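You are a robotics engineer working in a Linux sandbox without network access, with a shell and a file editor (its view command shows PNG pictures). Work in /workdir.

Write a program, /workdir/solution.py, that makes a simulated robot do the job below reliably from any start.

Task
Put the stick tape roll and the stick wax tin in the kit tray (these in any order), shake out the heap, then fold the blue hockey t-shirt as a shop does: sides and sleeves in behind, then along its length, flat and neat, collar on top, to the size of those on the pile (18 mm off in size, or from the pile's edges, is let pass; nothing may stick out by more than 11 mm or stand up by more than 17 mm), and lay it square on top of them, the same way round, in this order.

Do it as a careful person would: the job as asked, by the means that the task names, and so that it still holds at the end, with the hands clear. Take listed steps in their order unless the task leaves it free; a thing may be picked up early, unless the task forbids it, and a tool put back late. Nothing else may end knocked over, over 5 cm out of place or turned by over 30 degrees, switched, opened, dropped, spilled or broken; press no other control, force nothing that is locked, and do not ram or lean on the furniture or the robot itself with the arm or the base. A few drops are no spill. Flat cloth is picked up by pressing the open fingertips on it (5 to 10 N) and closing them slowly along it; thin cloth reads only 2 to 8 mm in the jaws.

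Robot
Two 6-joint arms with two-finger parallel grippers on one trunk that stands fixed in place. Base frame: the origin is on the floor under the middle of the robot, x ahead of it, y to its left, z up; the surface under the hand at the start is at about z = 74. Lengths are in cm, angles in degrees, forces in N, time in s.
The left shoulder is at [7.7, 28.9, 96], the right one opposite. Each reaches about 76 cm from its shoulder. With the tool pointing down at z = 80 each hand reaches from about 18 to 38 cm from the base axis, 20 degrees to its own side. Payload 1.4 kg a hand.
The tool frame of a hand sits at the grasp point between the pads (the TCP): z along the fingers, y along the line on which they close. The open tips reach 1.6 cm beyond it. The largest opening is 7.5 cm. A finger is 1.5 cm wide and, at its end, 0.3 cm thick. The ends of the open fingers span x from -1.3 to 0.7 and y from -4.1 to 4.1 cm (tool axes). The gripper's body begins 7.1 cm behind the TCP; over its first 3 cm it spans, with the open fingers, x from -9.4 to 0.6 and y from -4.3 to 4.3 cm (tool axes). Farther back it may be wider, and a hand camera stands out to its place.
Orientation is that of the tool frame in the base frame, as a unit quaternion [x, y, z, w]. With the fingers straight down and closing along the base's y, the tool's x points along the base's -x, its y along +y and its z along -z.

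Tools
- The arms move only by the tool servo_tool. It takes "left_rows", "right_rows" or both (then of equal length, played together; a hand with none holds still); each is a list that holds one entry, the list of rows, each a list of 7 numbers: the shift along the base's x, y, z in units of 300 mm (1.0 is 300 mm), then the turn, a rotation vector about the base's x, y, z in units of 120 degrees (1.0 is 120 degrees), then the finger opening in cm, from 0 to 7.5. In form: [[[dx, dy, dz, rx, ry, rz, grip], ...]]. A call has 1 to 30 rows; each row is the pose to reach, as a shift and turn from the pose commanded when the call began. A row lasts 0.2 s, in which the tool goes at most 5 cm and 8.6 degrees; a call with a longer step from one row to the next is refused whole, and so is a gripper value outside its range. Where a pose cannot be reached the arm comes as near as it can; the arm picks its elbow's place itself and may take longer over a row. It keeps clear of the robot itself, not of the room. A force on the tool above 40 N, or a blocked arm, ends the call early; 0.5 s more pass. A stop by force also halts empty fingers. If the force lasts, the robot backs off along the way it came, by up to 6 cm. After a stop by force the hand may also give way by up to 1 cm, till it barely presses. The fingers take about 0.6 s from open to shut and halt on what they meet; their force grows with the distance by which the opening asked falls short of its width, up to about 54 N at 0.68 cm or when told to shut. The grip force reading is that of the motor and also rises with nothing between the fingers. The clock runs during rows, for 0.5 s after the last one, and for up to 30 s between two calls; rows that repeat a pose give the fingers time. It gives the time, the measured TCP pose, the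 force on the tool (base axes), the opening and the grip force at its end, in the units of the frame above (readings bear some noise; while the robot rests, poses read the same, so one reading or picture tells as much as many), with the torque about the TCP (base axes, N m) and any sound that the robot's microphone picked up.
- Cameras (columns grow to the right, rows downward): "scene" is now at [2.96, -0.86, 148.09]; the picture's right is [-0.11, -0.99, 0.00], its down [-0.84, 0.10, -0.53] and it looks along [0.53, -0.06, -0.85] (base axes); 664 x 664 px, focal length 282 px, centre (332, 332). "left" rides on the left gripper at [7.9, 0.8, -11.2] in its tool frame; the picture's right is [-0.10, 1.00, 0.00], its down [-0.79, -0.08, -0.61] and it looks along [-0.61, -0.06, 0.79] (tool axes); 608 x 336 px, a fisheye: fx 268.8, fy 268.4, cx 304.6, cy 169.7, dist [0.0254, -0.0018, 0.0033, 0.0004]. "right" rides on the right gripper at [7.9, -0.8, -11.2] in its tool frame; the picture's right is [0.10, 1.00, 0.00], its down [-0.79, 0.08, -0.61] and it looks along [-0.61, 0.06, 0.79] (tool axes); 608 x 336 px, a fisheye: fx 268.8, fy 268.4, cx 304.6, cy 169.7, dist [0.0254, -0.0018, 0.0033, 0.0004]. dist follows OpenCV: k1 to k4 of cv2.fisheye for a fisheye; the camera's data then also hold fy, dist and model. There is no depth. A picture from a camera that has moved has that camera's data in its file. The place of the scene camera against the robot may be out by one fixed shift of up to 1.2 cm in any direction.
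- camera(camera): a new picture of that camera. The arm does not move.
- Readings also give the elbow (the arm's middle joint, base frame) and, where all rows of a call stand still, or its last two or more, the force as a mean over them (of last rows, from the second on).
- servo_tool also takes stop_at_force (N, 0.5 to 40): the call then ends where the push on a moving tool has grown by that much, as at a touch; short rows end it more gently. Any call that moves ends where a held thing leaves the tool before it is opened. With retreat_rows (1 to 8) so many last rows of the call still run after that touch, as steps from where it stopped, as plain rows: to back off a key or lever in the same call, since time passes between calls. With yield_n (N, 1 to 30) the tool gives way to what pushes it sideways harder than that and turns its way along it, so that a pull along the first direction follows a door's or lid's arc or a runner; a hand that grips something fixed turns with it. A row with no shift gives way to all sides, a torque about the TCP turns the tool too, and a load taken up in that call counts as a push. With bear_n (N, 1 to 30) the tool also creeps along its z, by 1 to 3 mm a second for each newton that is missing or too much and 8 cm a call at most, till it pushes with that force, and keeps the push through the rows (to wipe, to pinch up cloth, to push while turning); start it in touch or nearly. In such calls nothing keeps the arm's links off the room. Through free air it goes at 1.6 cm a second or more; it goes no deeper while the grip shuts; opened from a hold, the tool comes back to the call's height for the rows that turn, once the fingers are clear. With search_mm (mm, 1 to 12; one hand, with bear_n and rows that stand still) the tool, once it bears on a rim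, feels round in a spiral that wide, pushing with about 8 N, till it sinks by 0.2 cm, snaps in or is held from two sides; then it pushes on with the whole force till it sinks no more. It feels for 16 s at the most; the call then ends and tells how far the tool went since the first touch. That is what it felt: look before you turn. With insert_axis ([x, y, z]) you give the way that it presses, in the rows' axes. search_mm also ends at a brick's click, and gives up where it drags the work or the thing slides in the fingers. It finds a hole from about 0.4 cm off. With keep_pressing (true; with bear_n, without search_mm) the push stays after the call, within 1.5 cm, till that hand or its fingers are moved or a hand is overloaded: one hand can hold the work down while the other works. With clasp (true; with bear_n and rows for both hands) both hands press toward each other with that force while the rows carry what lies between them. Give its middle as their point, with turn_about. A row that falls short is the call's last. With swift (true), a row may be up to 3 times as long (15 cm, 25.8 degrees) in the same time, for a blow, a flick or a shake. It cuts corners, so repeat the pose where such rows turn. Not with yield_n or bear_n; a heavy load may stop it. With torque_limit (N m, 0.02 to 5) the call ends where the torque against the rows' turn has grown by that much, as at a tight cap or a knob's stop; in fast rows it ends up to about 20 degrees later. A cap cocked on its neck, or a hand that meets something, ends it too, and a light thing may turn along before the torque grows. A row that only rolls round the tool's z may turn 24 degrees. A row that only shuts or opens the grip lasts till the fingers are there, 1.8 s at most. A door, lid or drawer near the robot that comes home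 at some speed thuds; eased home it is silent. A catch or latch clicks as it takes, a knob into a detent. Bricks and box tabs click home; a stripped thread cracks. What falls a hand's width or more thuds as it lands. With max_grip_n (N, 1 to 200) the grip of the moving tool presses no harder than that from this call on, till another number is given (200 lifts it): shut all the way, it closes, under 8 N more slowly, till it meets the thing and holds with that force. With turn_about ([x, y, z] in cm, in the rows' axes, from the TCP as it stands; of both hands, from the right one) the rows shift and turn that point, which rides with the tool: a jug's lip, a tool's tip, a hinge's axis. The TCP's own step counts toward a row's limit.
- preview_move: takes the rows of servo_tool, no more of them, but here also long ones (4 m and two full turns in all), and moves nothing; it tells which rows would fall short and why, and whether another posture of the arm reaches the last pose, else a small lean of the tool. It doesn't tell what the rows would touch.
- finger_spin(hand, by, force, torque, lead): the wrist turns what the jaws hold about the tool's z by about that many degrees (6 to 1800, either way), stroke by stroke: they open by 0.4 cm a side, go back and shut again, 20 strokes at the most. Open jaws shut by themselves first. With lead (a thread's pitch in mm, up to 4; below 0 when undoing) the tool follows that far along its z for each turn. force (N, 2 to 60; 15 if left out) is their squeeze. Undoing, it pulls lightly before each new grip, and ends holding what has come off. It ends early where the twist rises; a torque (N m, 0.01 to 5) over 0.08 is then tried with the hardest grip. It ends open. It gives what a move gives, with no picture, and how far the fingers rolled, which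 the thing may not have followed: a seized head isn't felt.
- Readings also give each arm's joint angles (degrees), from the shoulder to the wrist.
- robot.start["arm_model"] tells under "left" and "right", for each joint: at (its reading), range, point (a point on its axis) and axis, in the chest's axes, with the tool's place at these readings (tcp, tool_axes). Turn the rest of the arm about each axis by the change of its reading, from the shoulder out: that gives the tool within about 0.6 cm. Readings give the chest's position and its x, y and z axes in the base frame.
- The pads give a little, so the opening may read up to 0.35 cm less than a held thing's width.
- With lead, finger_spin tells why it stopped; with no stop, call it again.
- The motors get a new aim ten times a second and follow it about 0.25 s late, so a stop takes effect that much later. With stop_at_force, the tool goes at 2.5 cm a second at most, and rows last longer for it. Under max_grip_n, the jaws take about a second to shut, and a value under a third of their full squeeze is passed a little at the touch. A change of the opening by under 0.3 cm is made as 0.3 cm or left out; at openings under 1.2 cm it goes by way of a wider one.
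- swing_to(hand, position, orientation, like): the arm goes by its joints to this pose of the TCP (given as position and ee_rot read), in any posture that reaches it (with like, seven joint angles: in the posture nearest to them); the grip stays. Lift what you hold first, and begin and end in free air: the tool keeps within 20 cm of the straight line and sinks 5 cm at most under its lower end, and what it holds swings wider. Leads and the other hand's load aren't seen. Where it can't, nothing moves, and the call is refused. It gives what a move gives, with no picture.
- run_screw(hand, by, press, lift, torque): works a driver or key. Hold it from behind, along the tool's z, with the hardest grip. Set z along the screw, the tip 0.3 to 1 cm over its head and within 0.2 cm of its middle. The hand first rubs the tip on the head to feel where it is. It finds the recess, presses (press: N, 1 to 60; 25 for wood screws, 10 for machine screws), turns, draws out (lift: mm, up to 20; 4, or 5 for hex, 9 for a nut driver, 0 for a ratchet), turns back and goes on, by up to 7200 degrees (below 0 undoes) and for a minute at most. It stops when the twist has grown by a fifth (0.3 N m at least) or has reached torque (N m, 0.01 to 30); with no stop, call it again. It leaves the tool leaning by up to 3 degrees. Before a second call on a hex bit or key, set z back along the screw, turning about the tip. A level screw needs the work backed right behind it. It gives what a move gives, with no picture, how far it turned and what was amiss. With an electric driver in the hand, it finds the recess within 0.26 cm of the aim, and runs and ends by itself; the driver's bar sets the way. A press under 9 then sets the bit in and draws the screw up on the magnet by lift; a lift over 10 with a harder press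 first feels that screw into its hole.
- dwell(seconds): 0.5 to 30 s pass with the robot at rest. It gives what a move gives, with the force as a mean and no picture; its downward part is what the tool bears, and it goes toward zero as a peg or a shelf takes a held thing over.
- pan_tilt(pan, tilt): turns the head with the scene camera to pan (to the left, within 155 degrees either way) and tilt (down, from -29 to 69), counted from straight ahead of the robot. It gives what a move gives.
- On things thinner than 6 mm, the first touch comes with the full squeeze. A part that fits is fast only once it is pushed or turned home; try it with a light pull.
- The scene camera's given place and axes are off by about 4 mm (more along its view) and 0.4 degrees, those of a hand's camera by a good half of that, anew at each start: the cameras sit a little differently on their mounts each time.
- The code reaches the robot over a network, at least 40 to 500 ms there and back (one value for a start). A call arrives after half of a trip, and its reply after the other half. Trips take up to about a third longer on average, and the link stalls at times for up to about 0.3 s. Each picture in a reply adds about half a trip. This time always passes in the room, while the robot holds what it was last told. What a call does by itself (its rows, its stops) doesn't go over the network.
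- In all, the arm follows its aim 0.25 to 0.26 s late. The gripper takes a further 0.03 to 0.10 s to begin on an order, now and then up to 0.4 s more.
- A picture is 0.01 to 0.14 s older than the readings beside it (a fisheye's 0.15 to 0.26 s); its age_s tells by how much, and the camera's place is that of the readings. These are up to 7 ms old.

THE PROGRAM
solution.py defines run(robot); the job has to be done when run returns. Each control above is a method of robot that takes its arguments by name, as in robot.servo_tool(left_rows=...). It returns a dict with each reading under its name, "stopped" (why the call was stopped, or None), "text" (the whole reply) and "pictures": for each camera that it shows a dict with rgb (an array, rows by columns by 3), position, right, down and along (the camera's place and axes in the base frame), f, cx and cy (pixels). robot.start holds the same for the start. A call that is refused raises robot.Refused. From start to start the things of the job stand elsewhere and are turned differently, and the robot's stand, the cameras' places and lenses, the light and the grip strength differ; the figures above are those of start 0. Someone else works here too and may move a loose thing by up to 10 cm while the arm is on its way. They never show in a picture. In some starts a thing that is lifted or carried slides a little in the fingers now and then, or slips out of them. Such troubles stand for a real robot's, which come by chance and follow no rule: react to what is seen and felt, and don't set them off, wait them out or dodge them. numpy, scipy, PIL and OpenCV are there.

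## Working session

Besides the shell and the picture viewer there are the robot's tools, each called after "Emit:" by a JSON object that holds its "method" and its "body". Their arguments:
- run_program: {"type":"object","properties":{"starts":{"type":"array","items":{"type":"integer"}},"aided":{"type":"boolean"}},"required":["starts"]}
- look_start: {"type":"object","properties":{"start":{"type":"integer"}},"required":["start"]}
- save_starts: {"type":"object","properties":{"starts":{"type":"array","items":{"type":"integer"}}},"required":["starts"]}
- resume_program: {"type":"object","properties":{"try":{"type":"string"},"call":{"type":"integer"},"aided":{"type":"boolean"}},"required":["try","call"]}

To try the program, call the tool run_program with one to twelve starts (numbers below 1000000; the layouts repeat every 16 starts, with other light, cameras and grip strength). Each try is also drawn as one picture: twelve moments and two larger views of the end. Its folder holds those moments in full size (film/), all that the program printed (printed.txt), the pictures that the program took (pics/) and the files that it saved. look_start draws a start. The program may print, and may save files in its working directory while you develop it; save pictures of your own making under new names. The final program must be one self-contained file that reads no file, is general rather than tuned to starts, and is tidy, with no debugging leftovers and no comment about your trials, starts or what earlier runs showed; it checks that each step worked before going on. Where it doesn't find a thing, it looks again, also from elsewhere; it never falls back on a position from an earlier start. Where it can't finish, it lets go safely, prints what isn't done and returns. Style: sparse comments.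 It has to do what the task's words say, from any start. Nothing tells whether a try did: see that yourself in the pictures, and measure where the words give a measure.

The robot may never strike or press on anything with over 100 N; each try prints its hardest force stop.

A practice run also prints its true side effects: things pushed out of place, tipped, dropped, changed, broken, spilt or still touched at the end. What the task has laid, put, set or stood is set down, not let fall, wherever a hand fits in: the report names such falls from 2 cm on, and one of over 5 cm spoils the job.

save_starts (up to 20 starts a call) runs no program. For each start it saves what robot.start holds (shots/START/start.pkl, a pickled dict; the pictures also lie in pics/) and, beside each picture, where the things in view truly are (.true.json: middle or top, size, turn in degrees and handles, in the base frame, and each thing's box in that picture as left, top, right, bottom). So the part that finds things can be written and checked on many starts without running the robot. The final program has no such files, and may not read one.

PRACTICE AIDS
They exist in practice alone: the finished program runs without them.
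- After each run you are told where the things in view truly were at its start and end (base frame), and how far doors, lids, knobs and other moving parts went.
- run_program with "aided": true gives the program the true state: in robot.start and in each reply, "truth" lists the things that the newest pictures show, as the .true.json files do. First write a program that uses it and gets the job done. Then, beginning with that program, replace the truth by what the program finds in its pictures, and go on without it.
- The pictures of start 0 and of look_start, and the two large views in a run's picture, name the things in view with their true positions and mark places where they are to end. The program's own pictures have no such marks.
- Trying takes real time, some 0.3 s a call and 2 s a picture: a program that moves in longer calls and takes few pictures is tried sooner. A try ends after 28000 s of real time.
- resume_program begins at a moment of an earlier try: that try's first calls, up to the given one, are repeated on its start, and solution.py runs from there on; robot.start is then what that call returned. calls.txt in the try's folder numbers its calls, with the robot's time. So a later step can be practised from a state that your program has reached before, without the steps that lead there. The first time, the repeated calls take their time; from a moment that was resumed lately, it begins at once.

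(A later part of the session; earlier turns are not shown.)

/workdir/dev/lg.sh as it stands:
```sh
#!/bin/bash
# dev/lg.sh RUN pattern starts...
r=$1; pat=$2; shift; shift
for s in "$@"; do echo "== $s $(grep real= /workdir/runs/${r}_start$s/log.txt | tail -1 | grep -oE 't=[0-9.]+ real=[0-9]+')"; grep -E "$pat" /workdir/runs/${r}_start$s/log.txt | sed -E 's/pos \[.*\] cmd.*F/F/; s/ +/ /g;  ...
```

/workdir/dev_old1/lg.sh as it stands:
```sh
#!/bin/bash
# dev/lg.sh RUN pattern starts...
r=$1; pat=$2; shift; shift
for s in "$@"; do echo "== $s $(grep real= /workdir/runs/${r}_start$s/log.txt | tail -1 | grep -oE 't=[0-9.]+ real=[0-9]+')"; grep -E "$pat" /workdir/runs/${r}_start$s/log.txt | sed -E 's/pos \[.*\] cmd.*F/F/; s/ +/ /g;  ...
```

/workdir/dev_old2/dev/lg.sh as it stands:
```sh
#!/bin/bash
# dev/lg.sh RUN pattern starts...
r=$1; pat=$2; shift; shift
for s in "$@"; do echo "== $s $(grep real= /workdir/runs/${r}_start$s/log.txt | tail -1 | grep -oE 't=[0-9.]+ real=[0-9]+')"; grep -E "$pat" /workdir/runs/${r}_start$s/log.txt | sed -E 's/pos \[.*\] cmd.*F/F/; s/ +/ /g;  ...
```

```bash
    """The end that the other hand has trailed is the corner of the t-shirt farthest from its hold."""
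    mask, hold = A.scene().cloth(), A.felt_tip(OTHER[hand])[:2]
    corners = sorted(corners_of(mask), key=lambda p: -norm(p - hold))
    tail = next((p for p in corners[:3] if norm(p - hold) > 15 and reaches(A, hand, mask, p)), None)
    facts(A, 'streak'); log('  tail', hand, tail, np.array(corners[:3]).ravel())  # DEV
    if tail is None:
        raise Trouble('no corner has come out')
    take_corner(A, hand, mask, tail)


def stretch(A, middle, least, most, rise, facing):
    """Raises the t-shirt between the hands, shakes it and draws it taut. Returns the hands' distance."""
    def places(span):
        return {h: np.add(middle, (0, s * span / 2, -s * rise / 2)) for h, s in SIDE.items()}

    carry(A, {h: (rising(A.tip(h), p), facing_within(h, p, facing)) for h, p in places(least).items()}, 4.0)
    shake(A, SIDE)
    A.glide({h: ([p], None) for h, p in places(most).items()}, 1.0, stop_at_force=9)
    span = float(norm(A.felt_tip('left') - A.felt_tip('right')))
    facts(A, 'taut', True); log('TAUT', span, A.last['stopped'], A.width('left'), A.width('right'))  # DEV
    check_hold(A, SIDE)
    return span


def between(y, span, way, facing):
    """Paths for hands that stay span apart, the left one at y. way: (x, left height, right height)."""
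    left = [np.array([x, y, TABLE + a]) for x, a, b in way]
    right = [np.array([x, y - math.sqrt(span ** 2 - (a - b) ** 2), TABLE + b]) for x, a, b in way]
    return {h: (points, facing_within(h, points[-1], facing)) for h, points in (('left', left), ('right', right))}


def lay_doubled(A):
    """Lays the t-shirt down by two opposite corners, which leaves one of its sides lying free."""
    span = stretch(A, (50, -12, TABLE + 44), 42, 64, 0, 0) - 2.0
    y = min(range(0, 22), key=lambda y: crowding(A, np.array([(54, y - 15), (55, y - 20), (46, y - span), (35, y - span)]), 4) - 0.1 * y)
    x = max(A.edge - 5, 24)
    carry(A, between(y, span, [(62, 42, 42)], 0), 4.0)
    carry(A, between(y, span, [(57, 33, 33), (x + 6, 8, 8), (x, 4, 4)], 0), 4.0)
    set_down(A, ['right'])
    A.park('right')


def take_free_side(A, sides, mask):
    """Takes a hem corner in the left hand, which may hold it already, and the sleeve beside it in the right."""
    for _, hem, tip in sides:
        kept = holds(A, 'left') and norm(hem - A.felt_tip('left')[:2]) < 5
        if hem[1] > tip[1] - 12 and reaches(A, 'right', mask, tip) and (kept or reaches(A, 'left', mask, hem)):
            log('SIDE', hem, tip, 'kept', kept)  # DEV
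            if not kept:
                set_down(A, ['left'] * holds(A, 'left'))
                take_corner(A, 'left', mask, hem, heading(tip - hem), 2.8, 0.5)
                make_way(A, 'left', unit(tip - hem))
            take_corner(A, 'right', mask, tip, heading(tip - hem), 2.8, 0.5)
            return True
    return False


def look_for_sides(A):
    view = A.scene()
    mask = view.cloth()
    sides = free_sides(mask, grown(view.plan('seen'), -3), [A.felt_tip('left')[:2]] * holds(A, 'left'))
    facts(A, 'sides'); log('  sides', *[(round(m, 2), h, t) for m, h, t in sides[:3]])  # DEV
    return true_sides(A, mask, [side for side in sides if side[0] < 1.1]), mask


def take_diagonal(A, sides, mask):
    """Works from corner to corner till the hands hold two opposite ones, the hem in the left if it can be told."""
    known = [(h, p) for _, hem, tip in sides for h, p in (('left', hem), ('right', tip)) if reaches(A, h, mask, p)]
    if known:
        hand = known[0][0]
        take_corner(A, hand, mask, known[0][1])
    else:
        rim = sorted([*corners_of(mask), *to_base(max(contours(mask), key=len)[::20, 0])], key=lambda p: -norm(p - GRID[mask].mean(0)))
        hand, p = next(((h, p) for h in ('right', 'left') for p in rim if reaches(A, h, mask, p)), (None, None))
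        if hand is None:
            raise Trouble('the t-shirt is out of reach')
        take_corner(A, hand, mask, p, opening=5.0, thick=1.5)
        draw_out(A, hand)
        take_tail(A, OTHER[hand])
        set_down(A, [hand], 6)
        hand = OTHER[hand]
    draw_out(A, hand, 22)
    take_tail(A, OTHER[hand])


def lay_open(A):
    """Shakes the t-shirt by one side and lays it toward the robot. Face down and flat, it gets that side turned in."""
    G, cost = place_for_laying(A)
    log('place', G.o, G.yaw, cost)  # DEV
    y = G(*BY_THE_TIP['left'] * np.array([1, -1]))[1] + A.offset['left'][1]
    for _ in range(2):
        span = stretch(A, (44, y - 18, TABLE + 53), 30, 41, 8.5, -70) - 1.0
        x = max(G(20, -15)[0], 24.5)
        low = [3.0 + 3.6 * beyond(x, G(a, -b)[0]) ** 0.66 for a, b in BY_THE_TIP.values()]
        if OPT.get('fling'):
            carry(A, between(y, span, [(66, 48, 56), (67, 45, 53), (60, 32, 40), (46, 18, 27)], -70), 12.0, swift=True)
        else:
            carry(A, between(y, span, [(68, 48, 56)], -70), 4.5)
        carry(A, between(y, span, [(63, 35, 43), (46, 18, 27)][2 * bool(OPT.get('fling')):] + [(x + 6, low[0] + 3, low[1] + 1), (x, *low)], -70), 4.0)
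        view = A.scene()
        mask = view.cloth(0.4)
        F, misfit = fit_shirt(mask, -1, G.yaw, grown(view.plan('seen'), -3))
        printed = print_area(view, mask & (F.local(GRID)[..., 1] > -8))
        facts(A, 'laid'); log('LAID', F.o, F.yaw, 'misfit', misfit, 'print', printed, 'low', low)  # DEV
        if printed > 4 or misfit < OPT.get('laid', 0.7):
            break
    if printed > 4 or misfit > OPT.get('laid', 0.7):
        set_down(A, SIDE)
        return None
    rolls = {h: F(a, -11.5, 0.85 * (b - HALF[h])) + xyz(A.offset[h], 0) for h, (a, b) in BY_THE_TIP.items()}
    carry(A, {h: ([xyz(np.maximum(p[:2], [x, -np.inf]), p[2])], None) for h, p in rolls.items()}, 2.5)
    return turn_in(A, F, -1, BY_THE_TIP, {'left': HALF['left'] - 0.6, 'right': HALF['right'] - 0.3})


def shake_out(A, *_):
    sides, mask = look_for_sides(A)
    if not take_free_side(A, sides, mask):
        take_diagonal(A, sides, mask)
        lay_doubled(A)
        if not take_free_side(A, *look_for_sides(A)):
            set_down(A, ['left'])
            return None
    return lay_open(A)


def recover(A):
    """Gets whatever the hands still hold back onto the table."""
    holding = [h for h in SIDE if holds(A, h)]
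    empty = [h for h in SIDE if h not in holding]
    if any(A.felt_tip(h)[2] > TABLE + 15 or A.felt_tip(h)[0] < A.edge for h in holding):
        empty, holding = empty + holding[1:], holding[:1]
        A.play({h: [(*A.cmd[h], 4.0)] * 2 for h in empty})
        try:
            draw_out(A, holding[0])
        except Trouble:
            pass
    set_down(A, holding)
    A.play({h: [(*A.cmd[h], 4.0)] for h in SIDE})
E
cat > dev/main.py <<'E'


# ---------------------------------------------------------------- the job

def recognise(A, view, mask, near):
    """The step that the t-shirt is ready for, and its frame. near: its frame after the last step, if known."""
    printed = print_area(view, mask, 1.2) > 4
    if near is not None:
        points = GRID[view.cloth(1.2 if printed else 0.9)]
        along, overhangs = near.local(points)[:, 0], points[:, 0] < A.edge + 1
        cut = overhangs.any() and abs(near.yaw) < 55
        F, length, sides = oblong(points[along > along[overhangs].max() + 1] if cut and not printed else points, near.yaw)
        widths = np.diff(sides)[:-1]
        log('OBLONG', F.o, F.yaw, length, 'print', print_area(view, mask, 1.2), '\n', sides.T, np.diff(sides).T)  # DEV
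        if 16.5 < widths.min() and widths.max() < OPT.get('wide', 25):
            if printed and 20 < length < 27:
                return stack, F
            if not printed and (25 if cut else 45) < length < 52:
                return fold_strip, Frame(F(length - LENGTH, 0), F.yaw)
        for s in (1, -1):
            F, misfit = fit_shirt(mask, s, near.yaw)
            log('FIT', s, F.o, F.yaw, misfit, fold_line(view, F, s))  # DEV
            if not printed and misfit < 0.9 and all(b and 6 < b < 14.8 for b in fold_line(view, F, s)):
                return fold_second_side, F
    F, misfit = fit_shirt(mask)
    log('FIT', 0, F.o, F.yaw, misfit)  # DEV
    if not printed and misfit < 0.7 and abs(F.yaw) < 40 and A.edge < 27.5:
        return fold_first_side, F
    return shake_out, None


def fold_and_stack(A):
    """Looks before each step, and starts over by shaking the t-shirt out if a fold has gone wrong."""
    F = None
    for attempt in range(OPT.get('steps', 30)):
        try:
            view = look_for(A, lambda view: view if area(view.plan('blue')) > 30 else None)
            if view is None:
                return False
            mask = view.cloth(0.4)
            facts(A, 'look')  # DEV
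            step, F = recognise(A, view, mask, F)
            mark(A, step.__name__, F)  # DEV
            if stop_here(A, step): return False  # DEV
            F = step(A, view, mask, F)
            if F is STACKED:
                return True
        except Trouble as trouble:
            print('Trying again:', trouble)
            log('TROUBLE', trouble)  # DEV
            recover(A)
    return False


def run(robot):
    A = Arms(Counted(robot))
    try:
        A.park(angle=85)
        A.robot.pan_tilt(pan=HEAD[0], tilt=HEAD[1])
        A.edge = find_edge(A.scene())
        A.pile = look_for(A, find_pile)
        log('edge', A.edge, OPT)
        log('left out', stow_both(A))
        log('DONE', fold_and_stack(A))
    except Exception:
        log(traceback.format_exc())
        facts(A, 'fail', True)
E
python3 - <<'E'
def sub(p,a,b,n=1):
    s=open(p).read(); assert s.count(a)>=1,(p,a); open(p,'w').write(s.replace(a,b) if n==0 else s.replace(a,b,n))
p='/workdir/dev/tow.py'
s=open(p).read()
i=s.index("    return roll(least_squares"); j=s.index("    def ground(points):")
s=s[:i]+'''    bounds = ([0, *(guess - 30 - 2 * distance)], [1.6 * distance + 5, *(guess + 30 + 2 * distance)])
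    return roll(least_squares(residuals, [distance, *guess], bounds=bounds).x)


def stack(A, view, mask, F):
    """Tows the folded t-shirt by a corner at its fold, so that it swings round and comes to lie on the pile."""
    A.park('right', angle=85)
    view = A.scene()
    A.pile = pile = find_pile(view) or A.pile
    mask = view.cloth(1.2)
    F, length, sides = oblong(GRID[mask], F.yaw)
    size = np.array([length, np.median(np.diff(sides))])
    facts(A, 'packet'); log('PACKET', F.o, F.yaw, size, 'print', print_area(view, mask, 2.0), 'pile', pile.o, pile.yaw, '\\n', sides.T)  # DEV
    F, goal = Frame(F(length / 2, 0), F.yaw), Frame(pile(0.5, 0), pile.yaw + 1.6)
    held = np.array([1.5 - length / 2, np.median(sides[:3, 0]) + 1.5])
    reach, slant = norm(held), heading(held)
    trail = reach + 77 / reach

    def trailing(P, lead=0.0):
        return P(*held) - trail * dirv(P.yaw + slant - lead), P.yaw + slant - lead

    def cost(back):
        P = Frame(F(-back, 0), F.yaw)
        hand, headings, _ = towing_path(A, trailing(P), trailing(goal, 3.5), trail)
        swept = [box_corners(Frame(p - reach * dirv(a), a - slant), size, [0]) for p, a in zip(hand[:20], headings)]
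        hit = beyond(2.0, distance_to_box(A.tray, TRAY, np.concatenate(swept)).min()) if A.tray else 0
        return strain('right', P(*held), 0, P.yaw + slant) + 6 * hit + 0.2 * back + 6 * (back > 0) + crowding(A, P(*held), 8)

    back = min((0, *range(6, 40, 4)), key=cost)
    log('back', back, [round(cost(b)) for b in (0, *range(6, 40, 4))])  # DEV
    if back:
        slide(A, [F(-2, 0), F(-2 - back, 0)])
        return F
    pinch(A, 'right', F(*held), F.yaw + slant, -0.6 * dirv(F.yaw + slant), mask, OPT.get('tow', 5.0), 1.2, slack=20)
    twist = wrap(yaw_of(A.cmd['right'][1]) - F.yaw - slant)

'''+s[j:]
s=s.replace("def towing_path","STACKED = object()\n\n\ndef towing_path")
s=s.rstrip('\n')+"\n    return STACKED\n"
open(p,'w').write(s)
s=open('/workdir/dev/dbg.py').read()
s+='''

def true_sides(A, mask, sides):
    sh = [t for t in getattr(A, 'truth', None) or [] if 'blue' in t['name']]
    if not sh or not OPT.get('truth'):
        return sides
    c = np.array(sh[0]['own_corners'])[:, :2]
    pairs, good = [(c[0], c[3]), (c[1], c[2])], []
    for side in sides:
        if any(norm(side[1] - h) < 5 and norm(side[2] - t) < 4 for h, t in pairs): good.append(side)
        else: log('  VETO', side)
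    corners = corners_of(mask) + [A.felt_tip('left')[:2]] * holds(A, 'left')
    for h, t in pairs:
        H, T = (min(corners, key=lambda p: norm(p - q)) for q in (h, t))
        if norm(H - h) < 4 and norm(T - t) < 3 and norm(H - T) > 25 and not any(norm(g[2] - T) < 3 for g in good):
            log('  ADDED', H, T); good.append((9, H, T))
    return good


COUNT = {}


def stop_here(A, step):
    COUNT[step.__name__] = COUNT.get(step.__name__, 0) + 1
    return A.last['clock'] > OPT.get('clock', 1e9) or step.__name__ == OPT.get('until') or COUNT.get('shake_out', 0) > OPT.get('shakes', 99)
'''
open('/workdir/dev/dbg.py','w').write(s)
E
cat > dev/mk.sh <<'E'
#!/bin/bash
cd /workdir/dev; cat lib.py vis.py things.py moves.py fold.py heap.py tow.py dbg.py main.py "$@" > ../solution.py; python3 -c "import ast;ast.parse(open('../solution.py').read())"
E
cat > dev/o1.py <<'E'


OPT = dict(truth=True, clock=420, shakes=5, fling=START % 2)
E
dev/mk.sh o1.py; (timeout 550 python3 dev/mock.py 8 > /tmp/m8.txt 2>&1 &) ; timeout 550 python3 dev/mock.py 2 | tail -20; cat /tmp/m8.txt | tail -30;  W=190 dev/lg.sh mock '!|Error|TROUBLE|room|place|FIT|flap|first|OBLONG|pull|HEM|sights|PACKET|TOW|TRIM|END|MARK|back|DONE|File' 2
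```

```text
  t=65 left row 5/6 margin -5.9 p [ 66.5   5.3 122.3] q [-26.  50.  14.  38.  94.  47.] dq 29
  t=65 right row 5/6 margin -10.1 p [ 66.4 -31.7 130.3] q [-7. 41. 14. 47. 95. 67.] dq 30
  t=77 left row 5/6 margin -5.9 p [ 66.6   5.3 122.3] q [-26.  50.  14.  38.  94.  47.] dq 29
  t=77 right row 5/6 margin -10.1 p [ 66.4 -31.7 130.3] q [-7. 41. 14. 47. 95. 67.] dq 30
  t=118 left row 5/6 margin -5.9 p [ 66.6   5.3 122.3] q [-26.  50.  14.  38.  94.  47.] dq 29
  t=118 right row 5/6 margin -10.1 p [ 66.4 -31.6 130.3] q [-7. 41. 14. 47. 95. 67.] dq 30
  t=155 left row 5/6 margin -5.8 p [ 66.6   5.4 122.3] q [-26.  50.  14.  38.  94.  47.] dq 30
  t=155 right row 5/6 margin -10.7 p [ 66.4 -33.4 130.3] q [-8. 41. 14. 47. 95. 66.] dq 29
  t=194 left row 5/6 margin -5.9 p [ 66.6   5.3 122.3] q [-26.  50.  14.  38.  94.  47.] dq 30
  t=194 right row 5/6 margin -10.7 p [ 66.4 -33.4 130.3] q [-8. 41. 14. 47. 95. 66.] dq 28
  t=231 left row 5/6 margin -6.0 p [ 66.6   5.2 122.3] q [-26.  50.  14.  38.  94.  47.] dq 30
  t=231 right row 5/6 margin -10.7 p [ 66.4 -33.5 130.3] q [-9. 41. 14. 47. 95. 66.] dq 28
  t=243 left row 5/6 margin -6.0 p [ 66.5   5.2 122.3] q [-26.  50.  14.  38.  94.  47.] dq 30
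  t=243 right row 5/6 margin -10.8 p [ 66.4 -33.5 130.3] q [-9. 41. 14. 47. 95. 66.] dq 28
start 2 time 255 real 34
== 2 t=222.4 real=30
FIT 0 [ 22.3 -17.4] 0.0 0.16
MARK fold_first_side 12
room [ 0. -3.] 2.86 1.2
place [24.8 -2.5] 1.0 3.97 (14, np.float64(2.1))
 flap left held 2.05 15.52 flap 5.45 wide -0.13 hem 1.8
 flap right held 33.82 21.93 flap 9.5 wide 1.13 hem 1.8
 flap left held 2.05 15.52 flap 3.4 wide 1.92 hem 2.45
 flap right held 33.82 21.93 flap 10.2 wide 0.43 hem 2.45
OBLONG [25. -6.6] -2.75 43.69 print 0.06 
FIT 1 [22. -2.5] 2.0 1.07 [8.40, 7.60]
FIT -1 [ 24. -11.] -6.5 1.74 [8.60, 9.75]
FIT 0 [24.6 -7.2] -3.75 4.20
MARK shake_out 36
place [36. 6.5] -90.0 37.55
 ! force []
 ! force []
 flap left held 1.7 15.4 flap 4.75 wide 0.05 hem 0.7
 flap right held 37.7 24.0 flap 11.4 wide 1.3 hem 0.7
 flap left held 1.7 15.4 flap 4.9 wide -0.1 hem 2.1
 flap right held 37.7 24.0 flap 13.3 wide -0.6 hem 2.1
OBLONG [37.1 6.8] -80.42 41.8 print 0.06 
FIT 1 [37.6 11. ] -69.25 1.75 [10.20, 7.00]
FIT -1 [34.7 7.5] -87.5 1.49 [10.50, 9.90]
FIT 0 [40.1 8.3] -83.5 4.02
MARK shake_out 74
place [36. 6.5] -90.0 37.55
 ! force []
FIT 0 [37.4 7.2] -86.25 2.91
MARK shake_out 97
place [36. 6.5] -90.0 37.55
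 ! force []
 flap left held 1.7 15.4 flap 5.2 wide -0.4 hem 0.25
 flap right held 37.7 24.0 flap 11.0 wide 1.7 hem 0.25
 flap left held 1.7 15.4 flap 4.6 wide 0.2 hem 2.0
 flap right held 37.7 24.0 flap 12.6 wide 0.1 hem 2.0
OBLONG [36.8 4.3] -84.04 41.74 print 0.0 
FIT 1 [38.5 8.8] -73.0 1.57 [8.35, 5.40]
FIT -1 [33.5 4.8] -91.0 1.64 [9.80, 8.20]
FIT 0 [38.3 5.4] -86.0 4.60
MARK shake_out 127
place [36. 6.5] -90.0 37.55
 ! force []
FIT 0 [33.3 8.8] -80.25 2.78
MARK shake_out 150
place [36. 6.5] -90.0 37.55
 ! force []
 ! force []
FIT 0 [37.3 8.1] -88.0 3.70
MARK shake_out 180
DONE False
```

```bash
cd /workdir; sleep 20; cat /tmp/m8.txt | tail -30;  W=190 dev/lg.sh mock '!|Error|TROUBLE|room|place|FIT|flap|first|OBLONG|pull|HEM|sights|PACKET|TOW|TRIM|END|MARK|back|DONE|File|SIDE|sides|tail|VETO|ADDED|LAID|TAUT|PTS' 8 | head -80;  FLOW=1 SKIP=0 ONLY=scene RES=0.4 BOX="(12,85,-62,38)" python3 dev/show.py 6 runs/mock_start8
```

```text
  t=222 right row 2/10 margin -20.6 p [ 38.8  14.7 134.3] q [54. 33. 14. 55. 90.  0.] dq 33
  t=222 right row 3/10 margin -20.6 p [ 38.8  14.7 134.3] q [54. 33. 14. 55. 90.  0.] dq 0
  t=223 right row 6/10 margin -20.6 p [ 38.8  14.7 134.3] q [54. 33. 14. 55. 90.  0.] dq 33
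  t=223 right row 7/10 margin -20.6 p [ 38.8  14.7 134.3] q [54. 33. 14. 55. 90.  0.] dq 0
  t=223 right row 8/10 margin -20.6 p [ 38.8  14.7 134.3] q [54. 33. 14. 55. 90.  0.] dq 0
  t=223 right row 9/10 margin -20.6 p [ 38.8  14.7 134.3] q [54. 33. 14. 55. 90.  0.] dq 0
  t=246 left row 20/23 margin -4.3 p [ 38.7 -16.7 128.3] q [-56.  38.  14.  50.  91.   9.] dq 24
  t=247 left row 21/23 margin -20.2 p [ 38.8 -19.7 131.3] q [-57.  38.  14.  50.  90.   4.] dq 5
  t=247 left row 22/23 margin -36.0 p [ 38.9 -22.7 134.3] q [-58.  38.  14.  50.  90.   0.] dq 4
  t=248 left row 0/10 margin -8.9 p [ 38.9 -22.7 125.3] q [-58.  44.  14.  44.  90.   0.] dq 6
  t=248 left row 1/10 margin -8.9 p [ 38.9 -22.7 125.3] q [-58.  44.  14.  44.  90.   0.] dq 0
  t=248 left row 2/10 margin -36.0 p [ 38.9 -22.7 134.3] q [-58.  38.  14.  50.  90.   0.] dq 6
  t=248 left row 3/10 margin -36.0 p [ 38.9 -22.7 134.3] q [-58.  38.  14.  50.  90.   0.] dq 0
  t=248 left row 4/10 margin -8.9 p [ 38.9 -22.7 125.3] q [-58.  44.  14.  44.  90.   0.] dq 6
  t=249 left row 5/10 margin -8.9 p [ 38.9 -22.7 125.3] q [-58.  44.  14.  44.  90.   0.] dq 0
  t=249 left row 6/10 margin -36.0 p [ 38.9 -22.7 134.3] q [-58.  38.  14.  50.  90.   0.] dq 6
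  t=249 left row 7/10 margin -36.0 p [ 38.9 -22.7 134.3] q [-58.  38.  14.  50.  90.   0.] dq 0
  t=249 left row 8/10 margin -36.0 p [ 38.9 -22.7 134.3] q [-58.  38.  14.  50.  90.   0.] dq 0
  t=249 left row 9/10 margin -36.0 p [ 38.9 -22.7 134.3] q [-58.  38.  14.  50.  90.   0.] dq 0
  t=250 left row 0/22 margin -21.5 p [ 38.9 -21.9 133.2] q [-57.  39.  14.  43.  89.  -1.] dq 7
  t=250 left row 1/22 margin -7.4 p [ 38.9 -21.  132. ] q [-57.  40.  14.  36.  89.  -2.] dq 7
  t=298 left row 5/6 margin -5.8 p [ 66.6   5.4 122.3] q [-26.  50.  14.  38.  94.  47.] dq 29
  t=298 right row 5/6 margin -10.1 p [ 66.4 -31.6 130.3] q [-7. 41. 14. 47. 95. 67.] dq 30
  t=310 left row 5/6 margin -5.8 p [ 66.5   5.4 122.3] q [-26.  50.  14.  38.  94.  47.] dq 29
  t=310 right row 5/6 margin -10.1 p [ 66.4 -31.6 130.3] q [-7. 41. 14. 47. 95. 67.] dq 30
  t=347 left row 5/6 margin -5.7 p [ 66.5   5.5 122.3] q [-26.  50.  14.  38.  94.  47.] dq 23
  t=347 right row 5/6 margin -10.7 p [ 66.4 -33.3 130.3] q [-8. 41. 14. 47. 95. 66.] dq 29
  t=360 left row 5/6 margin -5.7 p [ 66.6   5.5 122.3] q [-26.  50.  14.  38.  94.  47.] dq 23
  t=360 right row 5/6 margin -10.7 p [ 66.4 -33.3 130.3] q [-8. 41. 14. 47. 95. 66.] dq 29
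start 8 time 371 real 51
== 8 t=338.8 real=48
 PTS look t=5 hR(48.5,-18.6,74.2) hL(48.3,-17.8,74.2) sL(47.7,-16.2,74.2) sR(52.9,-16.3,74.2) nk(44.8,-18.3,74.2) top 78.2
FIT 0 [ 53.4 -40.7] 101.75 16.57
MARK shake_out 7
 PTS sides t=5 hR(48.5,-18.6,74.2) hL(48.3,-17.8,74.2) sL(47.7,-16.2,74.2) sR(52.9,-16.3,74.2) nk(44.8,-18.3,74.2) top 78.2
 sides
 PTS streak t=25 hR(43.3,-28.5,74.2) hL(35.8,-15.2,74.2) sL(39.5,-39.6,75.3) sR(37.3,-37.2,81.8) nk(38.7,-38.6,81.9) top 88.0
 tail left [ 36.5 -14.5] [ 36.5 -14.5 41.8 -21. 35. -21.2]
 PTS streak t=51 hR(35.4,7.1,74.2) hL(38.6,22.8,96.0) sL(40.9,-6.4,74.2) sR(38.6,-21.7,74.2) nk(37.5,-17.7,74.2) top 96.0
 tail right [ 38. -21.2] [ 38. -21.2 43.2 -18.8 33.8 -18. ]
 ! force []
 PTS taut t=69 hR(49.3,-4.5,95.0) hL(49.9,16.2,118.0) sL(50.5,-12.4,88.5) sR(50.9,-41.0,116.7) nk(50.5,-33.4,108.7) top 118.0
TAUT 54.83 force 0.3 0.3
 PTS sides t=78 hR(43.3,0.7,74.2) hL(23.9,21.8,78.0) sL(51.8,-5.6,74.2) sR(26.1,-16.7,54.7) nk(31.8,-25.5,74.2) top 78.0
 sides (1.73, array([53. , -5.8]), array([28.2, 20.2])) (1.74, array([28.2, 20.2]), array([53. , -5.8])) (2.34, array([24., 21.]), array([ 22. , -12.5]))
 ADDED [24. 21.] [53. -5.8]
SIDE [24. 21.] [53. -5.8] kept True
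place [39.8 7. ] -90.0 9.01
 ! force []
 PTS taut t=93 hR(41.2,7.6,93.5) hL(43.9,7.6,122.8) sL(45.2,-32.0,131.3) sR(41.2,-28.0,80.4) nk(45.2,-34.0,105.2) top 131.3
TAUT 40.08 force 0.3 0.3
 PTS laid t=99 hR(51.1,9.6,74.2) hL(24.6,6.0,79.0) sL(26.0,-31.1,92.3) sR(60.7,-27.5,74.2) nk(38.6,-31.8,74.2) top 92.3
LAID [35.7 10.6] -86.5 misfit 0.70 print 0.0 low [np.float64(4.96), np.float64(18.34)]
 ! force []
 PTS taut t=106 hR(42.7,9.1,93.6) hL(43.9,7.6,122.7) sL(45.3,-32.0,131.2) sR(44.3,-27.9,80.3) nk(41.0,-29.0,105.7) top 131.2
TAUT 40.07 force 0.3 0.3
 PTS laid t=112 hR(51.1,9.7,74.2) hL(24.6,6.1,79.0) sL(26.0,-31.1,92.3) sR(60.6,-27.4,74.2) nk(39.0,-35.0,74.2) top 92.3
LAID [35.4 9.7] -85.0 misfit 0.56 print 0.0 low [np.float64(4.96), np.float64(18.34)]
 PTS held t=115 hR(51.2,9.7,74.2) hL(29.5,7.9,76.7) sL(40.6,-28.3,76.7) sR(60.6,-27.4,74.2) nk(39.0,-35.0,74.2) top 77.4
 flap left held 1.7 15.4 flap 2.5 wide 2.3 hem 0.05
 flap right held 37.7 24.0 flap 11.1 wide 1.6 hem 0.05
 flap left held 1.7 15.4 flap 4.0 wide 0.8 hem 2.25
 flap right held 37.7 24.0 flap 13.95 wide -1.25 hem 2.25
 PTS look t=122 hR(51.4,9.7,74.2) hL(36.0,7.2,74.2) sL(43.3,-29.2,75.0) sR(60.6,-27.4,74.2) nk(39.0,-35.0,74.2) top 76.3
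OBLONG [39.3 8.6] -79.7 44.33 print 7.81 
FIT 1 [44.8 10.5] -76.5 1.59 [6.70, 9.35]
FIT -1 [34.6 8.7] -83.0 0.91 [5.60, 8.15]
FIT 0 [42. 9.7] -82.75 4.48
MARK shake_out 75
 PTS sides t=122 hR(51.4,9.7,74.2) hL(36.0,7.2,74.2) sL(43.3,-29.2,75.0) sR(60.6,-27.4,74.2) nk(39.0,-35.0,74.2) top 76.3
 sides (1.23, array([52. , 10.2]), array([ 62.8, -21. ])) (1.37, array([52. , 10.2]), array([ 63.8, -27.5])) (1.53, array([ 62.8, -21. ]), array([52. , 10.2]))
 ADDED [52. 10.2] [ 61. -30.2]
SIDE [52. 10.2] [ 61. -30.2] kept False
place [39.8 7. ] -90.0 9.01
 ! force []
 PTS taut t=147 hR(44.9,8.5,122.7) hL(43.5,3.2,87.4) sL(43.1,-33.8,84.6) sR(44.6,-34.2,126.8) nk(46.2,-33.1,110.2) top 131.3
TAUT 41.86 force 0.3 0.3
 PTS laid t=153 hR(25.7,6.0,79.0) hL(57.0,1.3,74.2) sL(53.5,-35.8,74.2) sR(25.6,-35.0,88.0) nk(34.3,-34.2,75.4) top 92.3
LAID [42.2 8.4] -104.5 misfit 1.05 print 0.0 low [np.float64(4.96), np.float64(18.34)]
 ! force []
 PTS taut t=160 hR(44.9,8.5,122.8) hL(43.4,3.2,87.4) sL(43.0,-33.8,84.6) sR(44.6,-34.2,126.8) nk(46.0,-33.7,110.2) top 131.2
TAUT 41.87 force 0.3 0.3
 PTS laid t=166 hR(25.7,6.0,79.0) hL(57.0,1.3,74.2) sL(53.3,-35.7,74.2) sR(25.6,-35.0,88.0) nk(34.3,-34.3,75.4) top 92.4
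LAID [41.7 8.4] -104.0 misfit 1.05 print 0.0 low [np.float64(4.96), np.float64(18.34)]
 PTS look t=173 hR(26.9,3.8,66.7) hL(57.0,1.3,74.2) sL(53.3,-35.7,74.2) sR(26.3,-31.2,54.8) nk(34.3,-33.5,74.2) top 76.2
FIT 0 [43.1 6.7] -96.0 4.12
MARK shake_out 105
 PTS sides t=173 hR(26.9,3.8,66.7) hL(57.0,1.3,74.2) sL(53.3,-35.7,74.2) sR(26.3,-31.2,54.8) nk(34.3,-33.5,74.2) top 76.2
 sides (0.88, array([26.2, 4.8]), array([ 23. , -31.8])) (0.92, array([26.2, 4.8]), array([ 22. , -28.8])) (1.13, array([ 23. , -31.8]), array([26.2, 4.8]))
 VETO (0.92, array([26.2, 4.8]), array([ 22. , -28.8]))
 ADDED [57.8 2. ] [ 54.8 -37.2]
SIDE [57.8 2. ] [ 54.8 -37.2] kept False
place [39.8 7. ] -90.0 9.01
 ! force []
 PTS taut t=196 hR(43.8,1.9,87.8) hL(45.8,6.9,121.6) sL(44.7,-32.4,131.3) sR(42.7,-33.8,85.0) nk(45.6,-30.2,111.3) top 131.3
TAUT 40.08 force 0.3 0.3
 PTS laid t=202 hR(57.0,1.3,74.2) hL(26.6,5.5,77.8) sL(25.4,-31.5,92.3) sR(55.0,-34.5,74.2) nk(34.5,-30.9,75.8) top 92.3
LAID [41.9 11. ] -101.5 misfit 1.27 print 16.75 low [np.float64(4.96), np.float64(18.34)]
 PTS look t=209 hR(57.0,1.3,74.2) hL(29.4,2.6,68.5) sL(26.3,-32.0,64.6) sR(54.9,-34.5,74.2) nk(34.9,-29.2,74.2) top 76.4
FIT 0 [ 19.8 -12. ] -6.0 4.95
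MARK shake_out 128
 PTS sides t=209 hR(57.0,1.3,74.2) hL(29.4,2.6,68.5) sL(26.3,-32.0,64.6) sR(54.9,-34.5,74.2) nk(34.9,-29.2,74.2) top 76.4
 sides (0.91, array([57.8, 2. ]), array([ 60. , -32.2])) (1.37, array([ 60. , -32.2]), array([57.8, 2. ])) (1.62, array([ 23.2, -26.2]), array([27.2, 4.8]))
 VETO (0.90, array([57.8, 2. ]), array([ 60. , -32.2]))
 ADDED [27.2 4.8] [ 28.5 -32.2]
 PTS streak t=229 hR(34.6,-9.9,74.2) hL(39.7,8.0,74.2) sL(41.3,-1.2,74.2) sR(38.6,-36.9,86.7) nk(32.4,-22.8,74.2) top 88.0
 tail left [40.8 8.5] [40.8 8.5 37.2 7. 35. 3.5]
 PTS streak t=255 hR(46.1,3.1,74.2) hL(39.2,24.2,95.1) sL(36.3,-6.0,74.2) sR(35.1,-22.3,75.4) nk(41.8,-13.3,74.2) top 96.0
 tail right [ 36.5 -21.8] [ 36.5 -21.8 45.5 -20.2 49.8 -17.2]
 ! force []
```

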